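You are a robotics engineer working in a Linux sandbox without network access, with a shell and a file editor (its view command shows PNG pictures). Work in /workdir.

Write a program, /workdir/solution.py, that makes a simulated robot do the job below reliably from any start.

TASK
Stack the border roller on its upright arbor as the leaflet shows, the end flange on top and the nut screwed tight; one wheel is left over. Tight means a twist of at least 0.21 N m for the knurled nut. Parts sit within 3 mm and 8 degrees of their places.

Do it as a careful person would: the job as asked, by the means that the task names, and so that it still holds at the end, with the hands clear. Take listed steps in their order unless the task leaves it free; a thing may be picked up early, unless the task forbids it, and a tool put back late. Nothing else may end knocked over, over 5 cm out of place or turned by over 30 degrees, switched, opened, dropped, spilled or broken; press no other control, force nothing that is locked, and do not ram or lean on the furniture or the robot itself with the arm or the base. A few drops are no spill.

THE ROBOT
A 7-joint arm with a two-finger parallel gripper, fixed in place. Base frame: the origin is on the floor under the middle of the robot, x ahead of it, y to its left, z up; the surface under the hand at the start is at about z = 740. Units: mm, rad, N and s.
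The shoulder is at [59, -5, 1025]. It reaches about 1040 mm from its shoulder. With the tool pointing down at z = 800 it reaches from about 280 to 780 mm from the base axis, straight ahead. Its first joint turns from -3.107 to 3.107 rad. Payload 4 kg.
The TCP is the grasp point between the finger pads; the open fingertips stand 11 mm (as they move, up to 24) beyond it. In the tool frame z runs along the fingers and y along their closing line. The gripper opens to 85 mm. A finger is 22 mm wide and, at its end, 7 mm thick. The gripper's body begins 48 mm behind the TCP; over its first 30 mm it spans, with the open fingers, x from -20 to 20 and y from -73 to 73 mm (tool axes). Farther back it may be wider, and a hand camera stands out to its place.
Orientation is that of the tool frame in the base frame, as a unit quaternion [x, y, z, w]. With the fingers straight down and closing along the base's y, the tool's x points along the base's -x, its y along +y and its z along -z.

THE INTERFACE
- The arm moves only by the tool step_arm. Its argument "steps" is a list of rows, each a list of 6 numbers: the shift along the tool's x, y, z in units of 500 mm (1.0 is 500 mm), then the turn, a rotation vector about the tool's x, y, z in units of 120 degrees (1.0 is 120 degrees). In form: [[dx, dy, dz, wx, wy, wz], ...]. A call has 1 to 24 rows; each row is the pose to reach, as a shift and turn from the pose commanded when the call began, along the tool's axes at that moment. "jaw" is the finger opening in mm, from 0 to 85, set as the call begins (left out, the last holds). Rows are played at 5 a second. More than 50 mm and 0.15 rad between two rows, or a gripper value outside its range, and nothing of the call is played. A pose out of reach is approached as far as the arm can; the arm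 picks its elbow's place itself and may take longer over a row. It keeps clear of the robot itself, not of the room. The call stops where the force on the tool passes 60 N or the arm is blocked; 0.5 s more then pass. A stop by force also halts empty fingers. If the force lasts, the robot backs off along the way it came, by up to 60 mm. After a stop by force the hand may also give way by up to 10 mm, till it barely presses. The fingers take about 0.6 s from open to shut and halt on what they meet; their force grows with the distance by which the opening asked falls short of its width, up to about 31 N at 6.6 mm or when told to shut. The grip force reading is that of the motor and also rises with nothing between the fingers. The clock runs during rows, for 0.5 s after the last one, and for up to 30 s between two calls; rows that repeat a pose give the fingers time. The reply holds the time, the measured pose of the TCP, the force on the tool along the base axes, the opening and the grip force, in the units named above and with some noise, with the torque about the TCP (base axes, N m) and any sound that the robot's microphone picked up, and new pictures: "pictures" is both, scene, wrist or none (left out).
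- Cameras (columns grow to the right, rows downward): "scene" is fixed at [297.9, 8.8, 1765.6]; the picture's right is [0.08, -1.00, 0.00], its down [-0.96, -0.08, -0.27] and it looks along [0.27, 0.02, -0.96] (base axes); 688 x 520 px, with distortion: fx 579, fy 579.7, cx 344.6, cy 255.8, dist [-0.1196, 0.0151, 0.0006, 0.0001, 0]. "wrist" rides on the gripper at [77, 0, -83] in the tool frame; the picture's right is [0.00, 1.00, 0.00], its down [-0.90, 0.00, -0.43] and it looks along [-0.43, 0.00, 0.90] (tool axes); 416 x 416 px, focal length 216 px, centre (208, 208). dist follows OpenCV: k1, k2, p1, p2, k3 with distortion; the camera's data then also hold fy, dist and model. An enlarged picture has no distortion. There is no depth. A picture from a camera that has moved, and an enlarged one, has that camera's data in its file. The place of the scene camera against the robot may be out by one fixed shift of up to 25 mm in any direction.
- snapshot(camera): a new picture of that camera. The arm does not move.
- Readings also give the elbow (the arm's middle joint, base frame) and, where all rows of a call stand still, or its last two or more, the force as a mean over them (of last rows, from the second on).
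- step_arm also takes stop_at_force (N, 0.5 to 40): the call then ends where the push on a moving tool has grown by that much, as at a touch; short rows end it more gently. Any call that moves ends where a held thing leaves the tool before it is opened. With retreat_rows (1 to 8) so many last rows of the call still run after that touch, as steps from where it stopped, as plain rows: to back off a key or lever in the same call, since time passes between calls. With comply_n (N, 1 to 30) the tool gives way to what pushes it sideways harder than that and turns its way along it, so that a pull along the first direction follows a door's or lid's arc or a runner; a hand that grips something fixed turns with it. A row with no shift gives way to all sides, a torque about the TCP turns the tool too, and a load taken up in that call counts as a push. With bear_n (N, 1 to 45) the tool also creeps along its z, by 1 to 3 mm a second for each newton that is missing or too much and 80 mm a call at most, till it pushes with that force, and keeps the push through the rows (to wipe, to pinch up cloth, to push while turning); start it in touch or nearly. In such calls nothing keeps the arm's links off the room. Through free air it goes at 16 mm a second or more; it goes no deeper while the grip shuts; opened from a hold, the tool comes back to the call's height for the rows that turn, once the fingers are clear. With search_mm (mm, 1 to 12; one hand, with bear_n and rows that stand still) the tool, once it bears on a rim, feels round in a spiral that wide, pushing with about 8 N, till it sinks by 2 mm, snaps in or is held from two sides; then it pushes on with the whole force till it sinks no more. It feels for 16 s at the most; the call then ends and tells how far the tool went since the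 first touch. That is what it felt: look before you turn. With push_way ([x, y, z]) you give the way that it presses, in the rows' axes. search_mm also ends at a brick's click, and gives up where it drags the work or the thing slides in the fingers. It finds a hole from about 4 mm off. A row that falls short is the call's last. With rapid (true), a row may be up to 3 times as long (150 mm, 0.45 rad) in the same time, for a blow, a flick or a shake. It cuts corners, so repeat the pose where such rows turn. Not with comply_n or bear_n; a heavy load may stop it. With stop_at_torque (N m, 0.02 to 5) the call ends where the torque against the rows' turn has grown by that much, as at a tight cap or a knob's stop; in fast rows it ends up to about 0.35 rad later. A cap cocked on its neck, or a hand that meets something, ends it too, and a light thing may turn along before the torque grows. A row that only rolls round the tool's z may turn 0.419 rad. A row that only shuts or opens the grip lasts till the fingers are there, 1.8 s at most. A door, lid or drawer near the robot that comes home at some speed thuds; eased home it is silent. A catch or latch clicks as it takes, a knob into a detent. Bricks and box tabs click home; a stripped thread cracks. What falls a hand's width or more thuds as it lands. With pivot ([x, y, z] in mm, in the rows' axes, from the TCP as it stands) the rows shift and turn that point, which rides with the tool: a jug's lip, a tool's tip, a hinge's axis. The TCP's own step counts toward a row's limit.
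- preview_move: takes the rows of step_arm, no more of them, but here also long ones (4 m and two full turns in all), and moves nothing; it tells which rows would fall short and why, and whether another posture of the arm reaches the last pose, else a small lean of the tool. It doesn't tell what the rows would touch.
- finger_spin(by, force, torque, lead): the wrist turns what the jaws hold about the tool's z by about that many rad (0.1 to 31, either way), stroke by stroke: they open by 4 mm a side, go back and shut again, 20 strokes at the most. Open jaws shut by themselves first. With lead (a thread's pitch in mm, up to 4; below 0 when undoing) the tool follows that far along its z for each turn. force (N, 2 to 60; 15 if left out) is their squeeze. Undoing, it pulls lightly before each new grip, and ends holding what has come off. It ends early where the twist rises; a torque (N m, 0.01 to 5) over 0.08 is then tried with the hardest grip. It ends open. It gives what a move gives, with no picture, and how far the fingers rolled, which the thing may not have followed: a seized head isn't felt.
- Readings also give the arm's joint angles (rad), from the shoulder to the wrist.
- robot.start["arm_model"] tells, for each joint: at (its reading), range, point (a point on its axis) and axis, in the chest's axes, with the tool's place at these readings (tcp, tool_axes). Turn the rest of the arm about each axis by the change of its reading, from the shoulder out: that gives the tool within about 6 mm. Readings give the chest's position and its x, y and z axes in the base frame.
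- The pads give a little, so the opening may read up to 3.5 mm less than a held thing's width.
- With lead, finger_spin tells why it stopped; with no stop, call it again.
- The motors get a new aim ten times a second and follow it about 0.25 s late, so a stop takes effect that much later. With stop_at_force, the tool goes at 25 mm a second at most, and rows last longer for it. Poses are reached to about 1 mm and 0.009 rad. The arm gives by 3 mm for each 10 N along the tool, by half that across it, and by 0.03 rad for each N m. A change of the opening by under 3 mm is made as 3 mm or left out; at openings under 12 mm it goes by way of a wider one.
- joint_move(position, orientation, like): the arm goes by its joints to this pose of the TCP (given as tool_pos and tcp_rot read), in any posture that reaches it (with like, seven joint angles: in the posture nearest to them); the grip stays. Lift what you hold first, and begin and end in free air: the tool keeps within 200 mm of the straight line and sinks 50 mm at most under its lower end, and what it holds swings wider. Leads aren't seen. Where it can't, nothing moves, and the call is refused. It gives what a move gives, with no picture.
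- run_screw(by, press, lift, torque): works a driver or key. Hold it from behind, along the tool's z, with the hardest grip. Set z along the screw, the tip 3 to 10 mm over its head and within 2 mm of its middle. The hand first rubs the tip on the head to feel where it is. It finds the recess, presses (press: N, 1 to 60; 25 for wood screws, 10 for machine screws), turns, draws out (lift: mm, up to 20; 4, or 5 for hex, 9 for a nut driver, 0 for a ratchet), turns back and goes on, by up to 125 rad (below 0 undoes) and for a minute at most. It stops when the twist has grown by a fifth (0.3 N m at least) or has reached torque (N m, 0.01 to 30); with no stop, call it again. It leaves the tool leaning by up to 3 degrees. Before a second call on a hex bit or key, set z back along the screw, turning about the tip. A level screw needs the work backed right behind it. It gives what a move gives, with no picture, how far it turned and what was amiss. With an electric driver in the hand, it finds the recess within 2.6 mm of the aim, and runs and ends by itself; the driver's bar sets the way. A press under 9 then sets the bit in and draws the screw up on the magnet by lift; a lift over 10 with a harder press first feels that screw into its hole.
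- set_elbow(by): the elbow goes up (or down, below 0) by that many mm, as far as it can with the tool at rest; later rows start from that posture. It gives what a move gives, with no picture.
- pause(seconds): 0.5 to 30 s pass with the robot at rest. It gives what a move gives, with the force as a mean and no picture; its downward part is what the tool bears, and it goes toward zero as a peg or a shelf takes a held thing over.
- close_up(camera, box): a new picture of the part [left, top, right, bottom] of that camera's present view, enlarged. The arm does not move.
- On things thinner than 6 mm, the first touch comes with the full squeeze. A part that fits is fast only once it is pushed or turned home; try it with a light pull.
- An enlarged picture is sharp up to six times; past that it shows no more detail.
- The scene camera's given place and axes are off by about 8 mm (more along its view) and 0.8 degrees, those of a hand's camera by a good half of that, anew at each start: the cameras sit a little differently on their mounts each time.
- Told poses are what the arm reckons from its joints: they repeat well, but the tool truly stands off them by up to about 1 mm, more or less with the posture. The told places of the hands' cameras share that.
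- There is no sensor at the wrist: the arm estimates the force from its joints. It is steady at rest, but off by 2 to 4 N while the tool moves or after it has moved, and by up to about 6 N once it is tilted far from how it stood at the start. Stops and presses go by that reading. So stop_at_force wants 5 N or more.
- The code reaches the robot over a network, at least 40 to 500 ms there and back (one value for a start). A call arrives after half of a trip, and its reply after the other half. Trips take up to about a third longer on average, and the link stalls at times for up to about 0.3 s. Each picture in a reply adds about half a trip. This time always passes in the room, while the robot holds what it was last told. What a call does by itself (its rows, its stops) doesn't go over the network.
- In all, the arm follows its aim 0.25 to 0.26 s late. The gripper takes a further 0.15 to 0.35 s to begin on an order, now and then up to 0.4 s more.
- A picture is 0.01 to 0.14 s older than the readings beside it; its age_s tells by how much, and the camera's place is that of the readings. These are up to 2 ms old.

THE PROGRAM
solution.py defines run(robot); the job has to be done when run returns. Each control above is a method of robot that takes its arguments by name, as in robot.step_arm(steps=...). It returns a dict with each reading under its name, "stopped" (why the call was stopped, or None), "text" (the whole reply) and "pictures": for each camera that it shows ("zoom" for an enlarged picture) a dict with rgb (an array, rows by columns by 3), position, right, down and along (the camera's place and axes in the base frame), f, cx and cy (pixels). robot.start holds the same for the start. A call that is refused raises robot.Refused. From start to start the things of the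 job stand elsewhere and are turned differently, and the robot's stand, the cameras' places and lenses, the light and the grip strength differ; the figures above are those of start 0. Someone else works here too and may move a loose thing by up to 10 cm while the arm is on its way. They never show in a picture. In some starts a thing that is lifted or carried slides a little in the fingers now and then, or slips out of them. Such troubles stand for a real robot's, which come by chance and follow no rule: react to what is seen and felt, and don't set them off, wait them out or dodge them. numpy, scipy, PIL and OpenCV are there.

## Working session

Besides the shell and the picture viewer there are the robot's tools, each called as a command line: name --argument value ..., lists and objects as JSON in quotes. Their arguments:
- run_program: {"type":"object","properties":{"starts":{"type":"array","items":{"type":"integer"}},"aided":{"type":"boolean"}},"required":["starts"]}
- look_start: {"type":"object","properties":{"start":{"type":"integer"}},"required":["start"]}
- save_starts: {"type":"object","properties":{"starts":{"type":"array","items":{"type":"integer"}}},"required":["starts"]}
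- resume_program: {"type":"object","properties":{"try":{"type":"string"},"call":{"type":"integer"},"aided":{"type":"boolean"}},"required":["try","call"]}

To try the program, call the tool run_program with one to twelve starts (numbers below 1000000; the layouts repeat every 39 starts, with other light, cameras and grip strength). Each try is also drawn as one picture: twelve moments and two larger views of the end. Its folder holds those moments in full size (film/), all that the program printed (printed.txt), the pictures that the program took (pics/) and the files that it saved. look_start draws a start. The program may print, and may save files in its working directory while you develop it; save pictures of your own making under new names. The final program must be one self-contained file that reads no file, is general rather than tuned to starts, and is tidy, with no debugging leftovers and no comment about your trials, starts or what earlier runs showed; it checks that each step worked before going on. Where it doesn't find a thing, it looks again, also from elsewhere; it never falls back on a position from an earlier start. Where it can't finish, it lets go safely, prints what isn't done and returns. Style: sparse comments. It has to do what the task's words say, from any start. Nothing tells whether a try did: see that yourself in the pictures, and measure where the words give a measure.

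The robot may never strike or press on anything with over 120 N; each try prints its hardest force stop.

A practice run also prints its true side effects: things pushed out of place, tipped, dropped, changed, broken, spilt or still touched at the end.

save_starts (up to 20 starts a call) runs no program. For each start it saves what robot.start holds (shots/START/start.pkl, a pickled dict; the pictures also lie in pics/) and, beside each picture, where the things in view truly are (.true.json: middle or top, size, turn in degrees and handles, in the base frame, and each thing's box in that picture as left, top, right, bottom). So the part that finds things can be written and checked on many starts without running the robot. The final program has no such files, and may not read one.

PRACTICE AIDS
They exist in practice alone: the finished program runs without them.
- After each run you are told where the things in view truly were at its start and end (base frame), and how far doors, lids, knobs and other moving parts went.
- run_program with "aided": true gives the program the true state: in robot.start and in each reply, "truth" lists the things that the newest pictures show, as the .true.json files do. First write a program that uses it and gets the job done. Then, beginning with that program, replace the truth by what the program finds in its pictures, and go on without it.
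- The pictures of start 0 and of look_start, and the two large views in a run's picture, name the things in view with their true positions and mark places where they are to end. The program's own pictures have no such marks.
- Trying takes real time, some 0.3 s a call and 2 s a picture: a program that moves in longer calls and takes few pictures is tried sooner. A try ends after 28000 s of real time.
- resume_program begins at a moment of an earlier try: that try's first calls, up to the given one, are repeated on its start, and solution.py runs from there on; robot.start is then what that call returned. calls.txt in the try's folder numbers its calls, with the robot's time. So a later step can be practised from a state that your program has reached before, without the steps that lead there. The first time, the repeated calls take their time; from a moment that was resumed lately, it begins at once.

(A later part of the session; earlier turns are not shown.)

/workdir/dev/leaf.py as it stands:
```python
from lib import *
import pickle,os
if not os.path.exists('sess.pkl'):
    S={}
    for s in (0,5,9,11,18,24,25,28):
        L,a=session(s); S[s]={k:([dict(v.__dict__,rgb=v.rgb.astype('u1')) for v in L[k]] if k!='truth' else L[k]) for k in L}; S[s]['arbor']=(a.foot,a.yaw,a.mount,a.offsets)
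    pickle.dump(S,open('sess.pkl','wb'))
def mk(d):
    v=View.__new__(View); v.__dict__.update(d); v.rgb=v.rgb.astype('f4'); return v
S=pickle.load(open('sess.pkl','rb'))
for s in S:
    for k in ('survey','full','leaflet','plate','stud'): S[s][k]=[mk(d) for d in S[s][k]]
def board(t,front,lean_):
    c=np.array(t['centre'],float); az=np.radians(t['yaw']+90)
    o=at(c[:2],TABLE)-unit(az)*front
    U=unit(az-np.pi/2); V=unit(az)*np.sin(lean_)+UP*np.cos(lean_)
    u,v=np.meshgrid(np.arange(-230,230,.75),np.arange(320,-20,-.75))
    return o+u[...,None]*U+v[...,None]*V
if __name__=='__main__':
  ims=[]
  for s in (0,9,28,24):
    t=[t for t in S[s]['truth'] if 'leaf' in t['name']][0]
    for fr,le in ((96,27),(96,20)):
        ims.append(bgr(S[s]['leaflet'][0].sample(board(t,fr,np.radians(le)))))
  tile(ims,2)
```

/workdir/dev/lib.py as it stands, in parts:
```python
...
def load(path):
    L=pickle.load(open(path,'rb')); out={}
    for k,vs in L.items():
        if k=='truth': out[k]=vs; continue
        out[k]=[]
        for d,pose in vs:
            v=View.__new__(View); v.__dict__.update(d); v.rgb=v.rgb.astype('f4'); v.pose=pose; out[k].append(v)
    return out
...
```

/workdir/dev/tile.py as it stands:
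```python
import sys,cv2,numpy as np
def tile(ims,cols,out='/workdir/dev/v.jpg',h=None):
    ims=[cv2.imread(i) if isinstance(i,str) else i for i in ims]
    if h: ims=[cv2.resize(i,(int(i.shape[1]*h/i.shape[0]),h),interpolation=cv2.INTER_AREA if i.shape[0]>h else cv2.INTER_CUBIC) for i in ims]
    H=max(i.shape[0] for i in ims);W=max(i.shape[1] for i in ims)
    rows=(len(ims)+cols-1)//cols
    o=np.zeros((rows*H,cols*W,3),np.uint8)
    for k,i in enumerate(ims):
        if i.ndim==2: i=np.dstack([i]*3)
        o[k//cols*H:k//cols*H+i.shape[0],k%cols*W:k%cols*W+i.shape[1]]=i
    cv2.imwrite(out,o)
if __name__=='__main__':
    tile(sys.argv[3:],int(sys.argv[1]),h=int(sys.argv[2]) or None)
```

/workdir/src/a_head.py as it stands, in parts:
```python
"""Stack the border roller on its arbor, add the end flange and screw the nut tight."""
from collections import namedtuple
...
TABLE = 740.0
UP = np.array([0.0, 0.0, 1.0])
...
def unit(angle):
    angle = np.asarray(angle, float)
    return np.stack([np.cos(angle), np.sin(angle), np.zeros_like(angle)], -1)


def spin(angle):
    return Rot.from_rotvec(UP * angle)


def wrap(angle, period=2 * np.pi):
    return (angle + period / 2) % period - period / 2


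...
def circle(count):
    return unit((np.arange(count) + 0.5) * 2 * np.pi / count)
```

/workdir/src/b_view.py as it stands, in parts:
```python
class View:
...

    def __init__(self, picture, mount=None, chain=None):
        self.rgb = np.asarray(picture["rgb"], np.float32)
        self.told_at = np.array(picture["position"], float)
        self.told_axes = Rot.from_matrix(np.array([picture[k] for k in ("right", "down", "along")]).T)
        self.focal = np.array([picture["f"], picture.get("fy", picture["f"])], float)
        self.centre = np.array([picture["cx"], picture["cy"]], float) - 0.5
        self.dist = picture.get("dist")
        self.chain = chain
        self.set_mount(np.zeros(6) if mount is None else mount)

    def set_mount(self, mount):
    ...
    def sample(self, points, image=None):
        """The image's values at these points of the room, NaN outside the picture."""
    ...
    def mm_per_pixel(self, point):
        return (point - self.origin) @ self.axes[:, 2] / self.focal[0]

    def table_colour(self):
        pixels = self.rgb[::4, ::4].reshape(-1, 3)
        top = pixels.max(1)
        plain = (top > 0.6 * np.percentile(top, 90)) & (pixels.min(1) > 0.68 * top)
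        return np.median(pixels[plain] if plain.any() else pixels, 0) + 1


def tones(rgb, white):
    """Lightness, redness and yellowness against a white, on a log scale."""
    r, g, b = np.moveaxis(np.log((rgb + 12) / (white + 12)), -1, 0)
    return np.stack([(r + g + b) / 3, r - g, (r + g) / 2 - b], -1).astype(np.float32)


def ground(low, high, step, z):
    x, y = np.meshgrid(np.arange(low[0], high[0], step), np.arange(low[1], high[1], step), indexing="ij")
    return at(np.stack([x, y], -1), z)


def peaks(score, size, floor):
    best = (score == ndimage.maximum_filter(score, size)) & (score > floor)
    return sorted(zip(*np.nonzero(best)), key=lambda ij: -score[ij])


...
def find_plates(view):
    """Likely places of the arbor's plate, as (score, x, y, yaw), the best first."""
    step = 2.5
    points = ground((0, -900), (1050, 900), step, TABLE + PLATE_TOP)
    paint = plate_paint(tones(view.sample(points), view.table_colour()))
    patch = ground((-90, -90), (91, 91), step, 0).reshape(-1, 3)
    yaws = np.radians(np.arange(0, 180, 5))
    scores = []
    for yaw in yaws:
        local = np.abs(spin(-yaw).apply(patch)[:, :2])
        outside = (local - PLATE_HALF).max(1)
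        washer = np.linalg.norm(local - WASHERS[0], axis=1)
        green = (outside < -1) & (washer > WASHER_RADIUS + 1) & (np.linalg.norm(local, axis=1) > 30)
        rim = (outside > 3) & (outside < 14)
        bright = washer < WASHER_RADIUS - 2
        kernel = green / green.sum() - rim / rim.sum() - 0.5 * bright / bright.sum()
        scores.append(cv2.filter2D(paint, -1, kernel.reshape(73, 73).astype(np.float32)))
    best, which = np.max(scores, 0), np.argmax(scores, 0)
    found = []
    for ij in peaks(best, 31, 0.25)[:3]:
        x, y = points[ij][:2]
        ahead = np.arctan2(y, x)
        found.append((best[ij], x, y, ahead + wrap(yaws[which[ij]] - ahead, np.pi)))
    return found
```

View /workdir/dev/v.jpg

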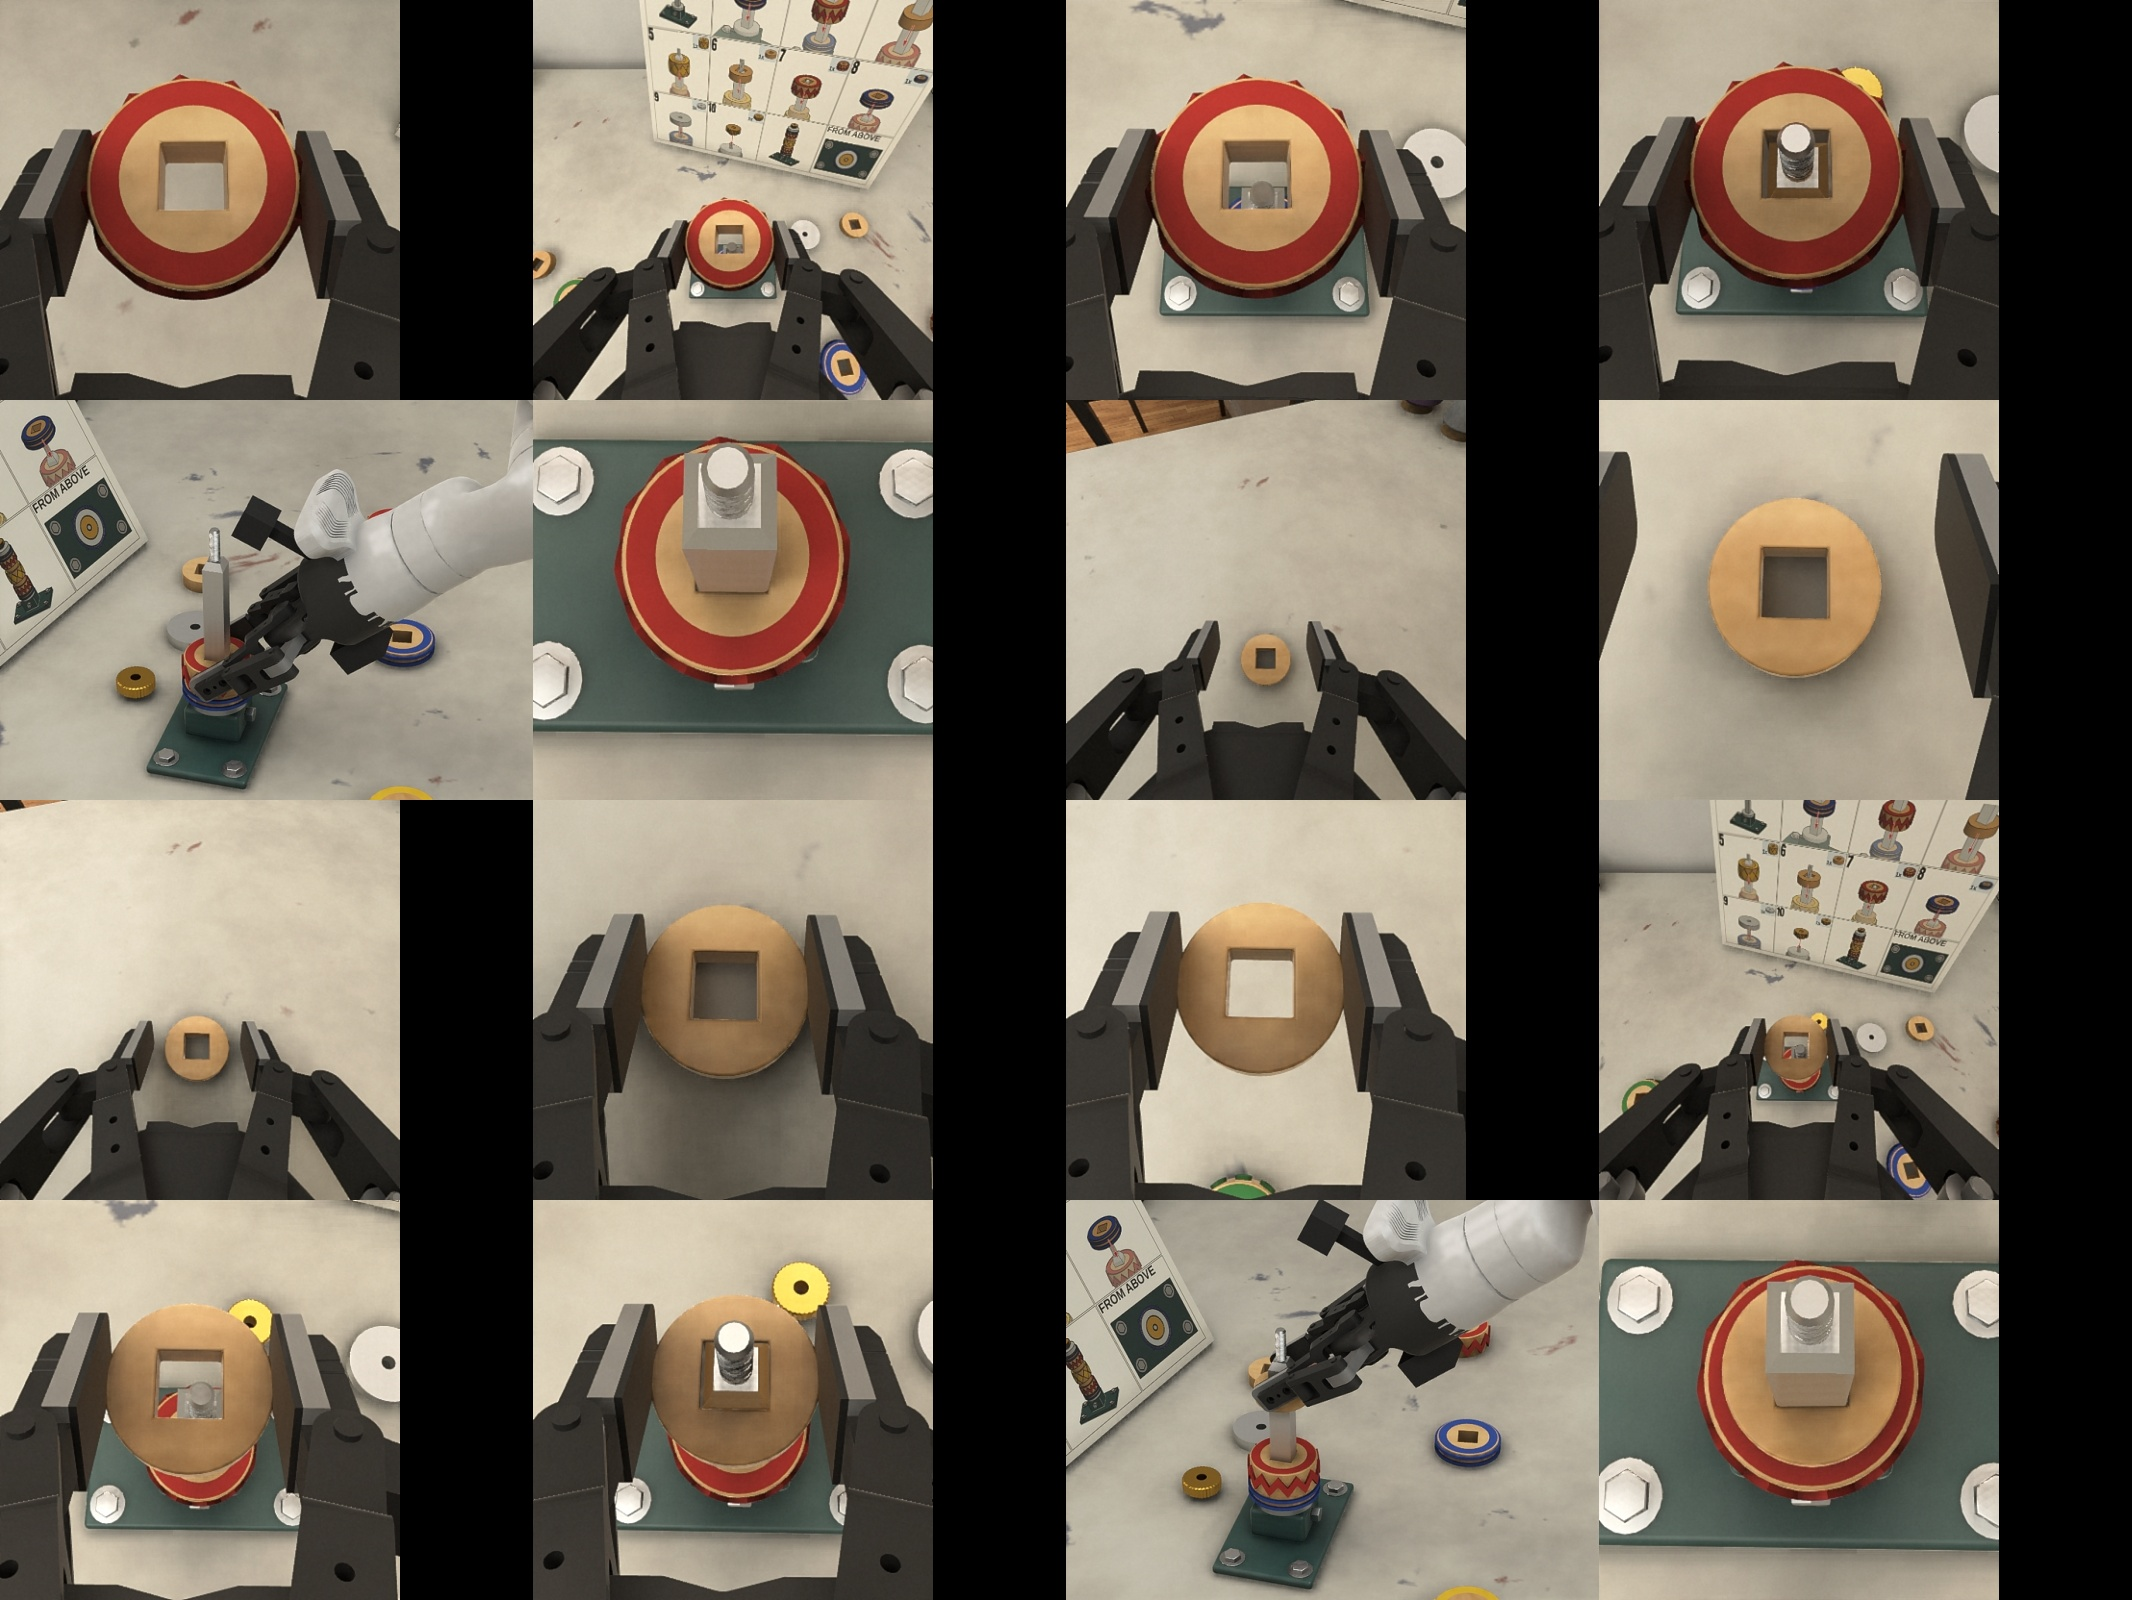

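```bash
cd /workdir && cat > src/d_parts.py <<'E'


# Redness and yellowness of the paints.
PAINTS = dict(grey=(0, 0), wood=(0.17, 0.34), blue=(-0.25, -0.7), red=(0.85, 0.5), gold=(0.18, 0.92), green=(-0.45, 0.19))
SQUARE_HALF = 8.4

# bands: (inner radius, outer radius, paint) on the top face; circles: its edges; bore: None for a square hole.
Kind = namedtuple("Kind", "name radius height bands circles bore")


def wheel(name, height, paint):
    return Kind(name, 28, height, ((12, 16, "wood"), (19.5, 24.5, paint)), (17.5, 26.3), None)


STRIPE = wheel("stripe wheel", 13, "blue")
ZIGZAG = wheel("zigzag wheel", 22, "red")
DIAMOND = wheel("diamond wheel", 30, "gold")
DOT = wheel("dot wheel", 22, "green")
SPACER = Kind("spacer wheel", 21, 12, ((12, 19, "wood"), (24, 28, "grey")), (20.8,), None)
FLANGE = Kind("end flange", 24, 10, ((8, 14, "grey"), (14, 21, "grey")), (23.7,), 4.5)
NUT = Kind("knurled nut", 16, 15, ((6, 13, "gold"), (20, 24, "grey")), (15.3,), 4.0)
WHEELS = STRIPE, ZIGZAG, DIAMOND, DOT, SPACER
KINDS = WHEELS + (FLANGE, NUT)


class Part(namedtuple("Part", "kind top rot")):
    """A part with the middle of its top face and its axes."""

    @property
    def yaw(self):
        x, y, _ = self.rot.apply([1, 0, 0])
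        return np.arctan2(y, x)

    @property
    def tilt(self):
        return np.arccos(np.clip(self.rot.apply(UP)[2], -1, 1))

    @property
    def bottom(self):
        return self.top - self.rot.apply(UP * self.kind.height)

    def gap(self, point):
        return np.linalg.norm((self.top - point)[:2])


def paint_of(tone):
    return np.linalg.norm(tone[..., None, 1:] - np.array(list(PAINTS.values()), np.float32), axis=-1).argmin(-1)


def outline(kind):
    """Points on the top face's edges with normals that lead off the face, and which of them are the hole's."""
    ring = circle(48)
    if kind.bore:
        hole, inward = circle(24) * kind.bore, -circle(24)
    else:
        sides = np.repeat(unit(np.arange(4) * np.pi / 2), 9, 0)
        hole, inward = sides * SQUARE_HALF + np.cross(UP, sides) * np.tile(np.linspace(-6, 6, 9), 4)[:, None], -sides
    points = np.vstack([ring * radius for radius in kind.circles] + [hole])
    normals = np.vstack([ring] * len(kind.circles) + [inward])
    return points, normals, np.arange(len(points)) >= len(points) - len(hole)


def first_edges(view, tone, points, normals, reach, step):
    """Along each normal: the first clear change of colour, and how strong it is."""
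    along = np.arange(-np.ceil(reach / step) - 2, np.ceil(reach / step) + 3) * step
    values = view.sample(points[:, None] + along[:, None] * normals[:, None], tone)
    change = np.nan_to_num(np.linalg.norm(values[:, 4:] - values[:, :-4], axis=-1))
    crest = (change == ndimage.maximum_filter1d(change, 3, axis=1)) & (change >= 0.4 * change.max(1, keepdims=True))
    best = crest.argmax(1)
    strength = change[np.arange(len(best)), best]
    near = np.abs(np.arange(change.shape[1]) - best[:, None]) <= 2
    weight = np.clip(change - 0.6 * strength[:, None], 0, None) * near + 1e-9
    return points + (weight @ along[2:-2] / weight.sum(1))[:, None] * normals, strength


def rough_face(view, tone, part, span, step):
    """The part shifted by up to span, and turned, to where its edges stand out best."""
    points, normals, hole = outline(part.kind)

    def score(tops, rot, which):
        where, across = tops[:, None] + rot.apply(points[which]), rot.apply(normals[which]) * step
        change = np.linalg.norm(view.sample(where + across, tone) - view.sample(where - across, tone), axis=-1)
        return np.tanh(np.nan_to_num(change) / 0.3).mean(1)

    offsets = [np.arange(-(reach // size), reach // size + 1) * size for reach, size in zip(span, (step, step, 3 * step))]
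    tops = part.top + np.stack(np.meshgrid(*offsets), -1).reshape(-1, 3)
    top = tops[score(tops, part.rot, ~hole | bool(part.kind.bore)).argmax()]
    if part.kind.bore:
        return part._replace(top=top)
    rots = [part.rot * spin(turn) for turn in np.radians(np.arange(-45, 45, 5))]
    return Part(part.kind, top, max(rots, key=lambda rot: score(top[None], rot, hole)[0]))


def fit_face(view, part, span, sway):
    """The part fitted to its edges, or None; span is the search in x, y, z, and sway how far it may tip."""
    pixel = max(view.mm_per_pixel(part.top), 0.25)
    sigma = 0.7 * pixel / view.mm_per_pixel(part.top)
    tone = cv2.GaussianBlur(tones(view.rgb, view.white), (0, 0), sigma) * np.float32([1, 1.5, 1.5])
    points, normals, hole = outline(part.kind)
    start = rough_face(view, tone, part, span, max(1.0, pixel))
    spread = np.r_[50, 50, max(span[2], 0.3), sway, sway, 1e-3 if part.kind.bore else 1]
    grain = 0.06 + pixel / 4

    def placed(x):
        return Part(part.kind, start.top + x[:3], Rot.from_rotvec(x[3:]) * start.rot)

    def misfit(x):
        _, top, rot = placed(x)
        normal = rot.apply(UP)
        met = view.origin + rays * ((top - view.origin) @ normal / (rays @ normal))[:, None]
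        return ((rot.inv().apply(met - top) - points) * normals).sum(1)

    x = np.zeros(6)
    for reach in (2.2, 1.4, 0.8):
        _, top, rot = placed(x)
        edges, strength = first_edges(view, tone, top + rot.apply(points), rot.apply(normals), reach + pixel, pixel / 2)
        rays, weight = edges - view.origin, np.clip(strength / 0.15, 0, 1)
        x = least_squares(lambda x: np.r_[weight * misfit(x) / grain, x / spread], x,
                          loss="cauchy", f_scale=2, x_scale=spread.clip(0, [1, 1, 1, 0.05, 0.05, 0.05])).x
    agree = (np.abs(misfit(x)) < 0.15 + 2 * grain) & (weight > 0.3)
    view.debug = agree[hole].mean(), agree[~hole].mean(), edges, misfit(x), agree
    return placed(x) if min(agree[hole].mean(), agree[~hole].mean()) > 0.5 else None


def find_parts(view):
    """The parts that lie flat on the table in this view."""
    step, tone = 2.0, tones(view.rgb, view.white)
    paint = paint_of(tone)
    height = view.origin[2] - TABLE
    middle = view.origin - view.axes[:, 2] * height / view.axes[2, 2]
    half = height * min(1.3, 1.6 * max(view.rgb.shape) / 2 / view.focal[0])
    radii = np.hypot(*np.meshgrid(*[np.arange(-15, 16) * step] * 2))

    def mean_between(image, inner, outer):
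        band = ((radii >= inner) & (radii <= outer)).astype(np.float32)
        return cv2.filter2D(image, -1, band / band.sum())

    found = []
    for kind in KINDS:
        points = ground(middle - half, middle + half, step, TABLE + kind.height)
        layers = [tone[..., 0] + 4] + [paint == list(PAINTS).index(name) for _, _, name in kind.bands]
        light, *painted = np.moveaxis(np.nan_to_num(view.sample(points, np.float32(np.dstack(layers)))), -1, 0)
        hole = mean_between(light, *kind.bands[0][:2]) - mean_between(light, 0, 2.5 if kind.bore else 6)
        shares = [mean_between(layer, *band[:2]) for layer, band in zip(painted, kind.bands)]
        score = np.prod(shares, 0) * np.tanh(hole / 0.4)
        for ij in peaks(score, 21, 0.35)[:12]:
            part = fit_face(view, Part(kind, points[ij], spin(0)), (4, 4, 0), 0.01)
            if part:
                found.append((score[ij], part))
    parts = []
    for _, part in sorted(found, key=lambda item: -item[0]):
        if all(part.gap(other.top) > 30 for other in parts):
            parts.append(part)
    return parts
E
python - <<'E'
import re
p='/workdir/src/b_view.py'; s=open(p).read()
s=s.replace('''        self.chain = chain
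        self.set_mount''','''        self.chain = chain
        self.white = table_colour(self.rgb) if white is None else white
        self.set_mount''').replace("mount=None, chain=None):","mount=None, chain=None, white=None):")
i=s.index("    def table_colour"); j=s.index("def tones")
s=s[:i].rstrip()+'''


def table_colour(rgb):
    pixels = rgb[::4, ::4].reshape(-1, 3)
    top = pixels.max(1)
    plain = (top > 0.6 * np.percentile(top, 90)) & (pixels.min(1) > 0.68 * top)
    return np.median(pixels[plain] if plain.any() else pixels, 0) + 1


'''+s[j:]
s=s.replace("view.table_colour()","view.white")
open(p,'w').write(s)
E
sed -i 's/v.rgb=v.rgb.astype(.f4.); return v/v.rgb=v.rgb.astype("f4"); v.white=table_colour(v.rgb); return v/' dev/leaf.py
sed -i "s/v.pose=pose;/v.pose=pose; v.white=table_colour(v.rgb);/" dev/lib.py
cat > dev/det.py <<'E'
from leaf import *
import time
for s in S:
    T=[t for t in S[s]['truth'] if any(t['name']==k.name for k in KINDS)]
    seen=[0]*len(T); errs=[]; t0=time.time()
    for k in ('survey','full','leaflet'):
      for i,v in enumerate(S[s][k]):
        for p in find_parts(v):
            d=[p.gap(np.array(t['centre'])) for t in T]; j=np.argmin(d)
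            if d[j]<8 and T[j]['name']==p.kind.name:
                seen[j]+=1; errs.append((d[j],0 if p.kind.bore else abs(np.degrees(wrap(p.yaw-np.radians(T[j]['yaw']),np.pi/2)))))
            else: print('   extra',s,k,i,p.kind.name,p.top,d[j].round())
    print(s,[(t['name'][:3],n) for t,n in zip(T,seen)],np.max(errs,0),np.mean(errs,0),round(time.time()-t0,1))
E
cd dev && python det.py
```

```text
   extra 0 survey 3 spacer wheel [562.8  218.49 719.02] 7.0
   extra 0 survey 4 spacer wheel [562.56 244.96 719.07] 20.0
   extra 0 survey 5 spacer wheel [514.91 -74.28 709.72] 10.0
   extra 0 full 0 spacer wheel [560.62 229.6  751.81] 5.0
   extra 0 full 0 spacer wheel [517.58 -66.58 751.83] 2.0
0 [('str', 0), ('zig', 1), ('spa', 2), ('dia', 0), ('spa', 3), ('zig', 0), ('str', 1), ('end', 0), ('knu', 0), ('dot', 0)] [1.65 4.31] [1.4  2.15] 5.3
5 [('str', 2), ('zig', 2), ('spa', 4), ('dia', 1), ('spa', 3), ('zig', 0), ('str', 1), ('end', 3), ('knu', 1), ('dot', 1)] [1.77 1.84] [1.21 0.39] 4.8
   extra 9 survey 3 spacer wheel [ 556.33 -311.77  711.71] 4.0
9 [('str', 1), ('zig', 0), ('spa', 4), ('dia', 1), ('spa', 3), ('zig', 0), ('str', 0), ('end', 1), ('knu', 3), ('dot', 1)] [1.34 1.37] [0.57 0.4 ] 5.6
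   extra 11 survey 0 spacer wheel [ 697.84 -191.15  751.75] 1.0
   extra 11 survey 4 spacer wheel [610.12 181.34 751.52] 6.0
   extra 11 full 0 spacer wheel [ 698.21 -192.27  751.85] 1.0
   extra 11 full 0 spacer wheel [ 483.87 -325.08  751.98] 7.0
11 [('str', 0), ('zig', 0), ('spa', 4), ('dia', 1), ('spa', 4), ('zig', 0), ('str', 0), ('end', 1), ('knu', 0), ('dot', 1)] [1.42 5.53] [0.76 1.33] 5.6
   extra 18 survey 3 spacer wheel [701.54 -54.28 751.77] 4.0
   extra 18 survey 3 spacer wheel [562.44 218.08 707.2 ] 7.0
   extra 18 survey 4 spacer wheel [712.29 145.14 751.78] 2.0
   extra 18 leaflet 0 spacer wheel [711.59 146.93 751.78] 1.0
18 [('str', 1), ('zig', 0), ('spa', 3), ('dia', 1), ('spa', 3), ('zig', 1), ('str', 1), ('end', 5), ('knu', 3), ('dot', 1)] [6.28 4.43] [2.05 0.43] 5.6
   extra 24 survey 3 spacer wheel [624.25 -49.82 751.67] 2.0
   extra 24 survey 3 spacer wheel [767.47 130.33 751.5 ] 2.0
   extra 24 survey 3 spacer wheel [664.62 270.23 719.38] 7.0
   extra 24 survey 4 spacer wheel [782.85 138.82 709.11] 17.0
   extra 24 survey 4 spacer wheel [665.24 296.7  719.15] 22.0
   extra 24 full 0 spacer wheel [661.78 280.13 751.77] 5.0
24 [('str', 1), ('zig', 0), ('spa', 5), ('dia', 0), ('spa', 2), ('zig', 1), ('str', 1), ('end', 0), ('knu', 0), ('dot', 0)] [1.55 5.89] [0.94 2.38] 6.5
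   extra 25 survey 3 spacer wheel [562.79 270.56 716.24] 5.0
   extra 25 survey 4 spacer wheel [647.09 274.86 751.76] 1.0
   extra 25 survey 4 spacer wheel [562.16 297.84 717.62] 23.0
   extra 25 full 0 spacer wheel [559.87 279.88 751.8 ] 5.0
   extra 25 leaflet 0 spacer wheel [647.07 275.2  751.53] 1.0
25 [('str', 1), ('zig', 0), ('spa', 6), ('dia', 0), ('spa', 3), ('zig', 0), ('str', 0), ('end', 0), ('knu', 3), ('dot', 0)] [1.92 2.42] [1.03 0.55] 5.9
   extra 28 survey 3 spacer wheel [566.82 170.59 710.2 ] 8.0
   extra 28 survey 4 spacer wheel [563.82 180.71 751.72] 7.0
   extra 28 full 0 end flange [209.58 424.22 750.03] 430.0
28 [('str', 1), ('zig', 0), ('spa', 4), ('dia', 1), ('spa', 4), ('zig', 0), ('str', 1), ('end', 2), ('knu', 6), ('dot', 1)] [3.2 1.3] [2.5  0.32] 6.1
```

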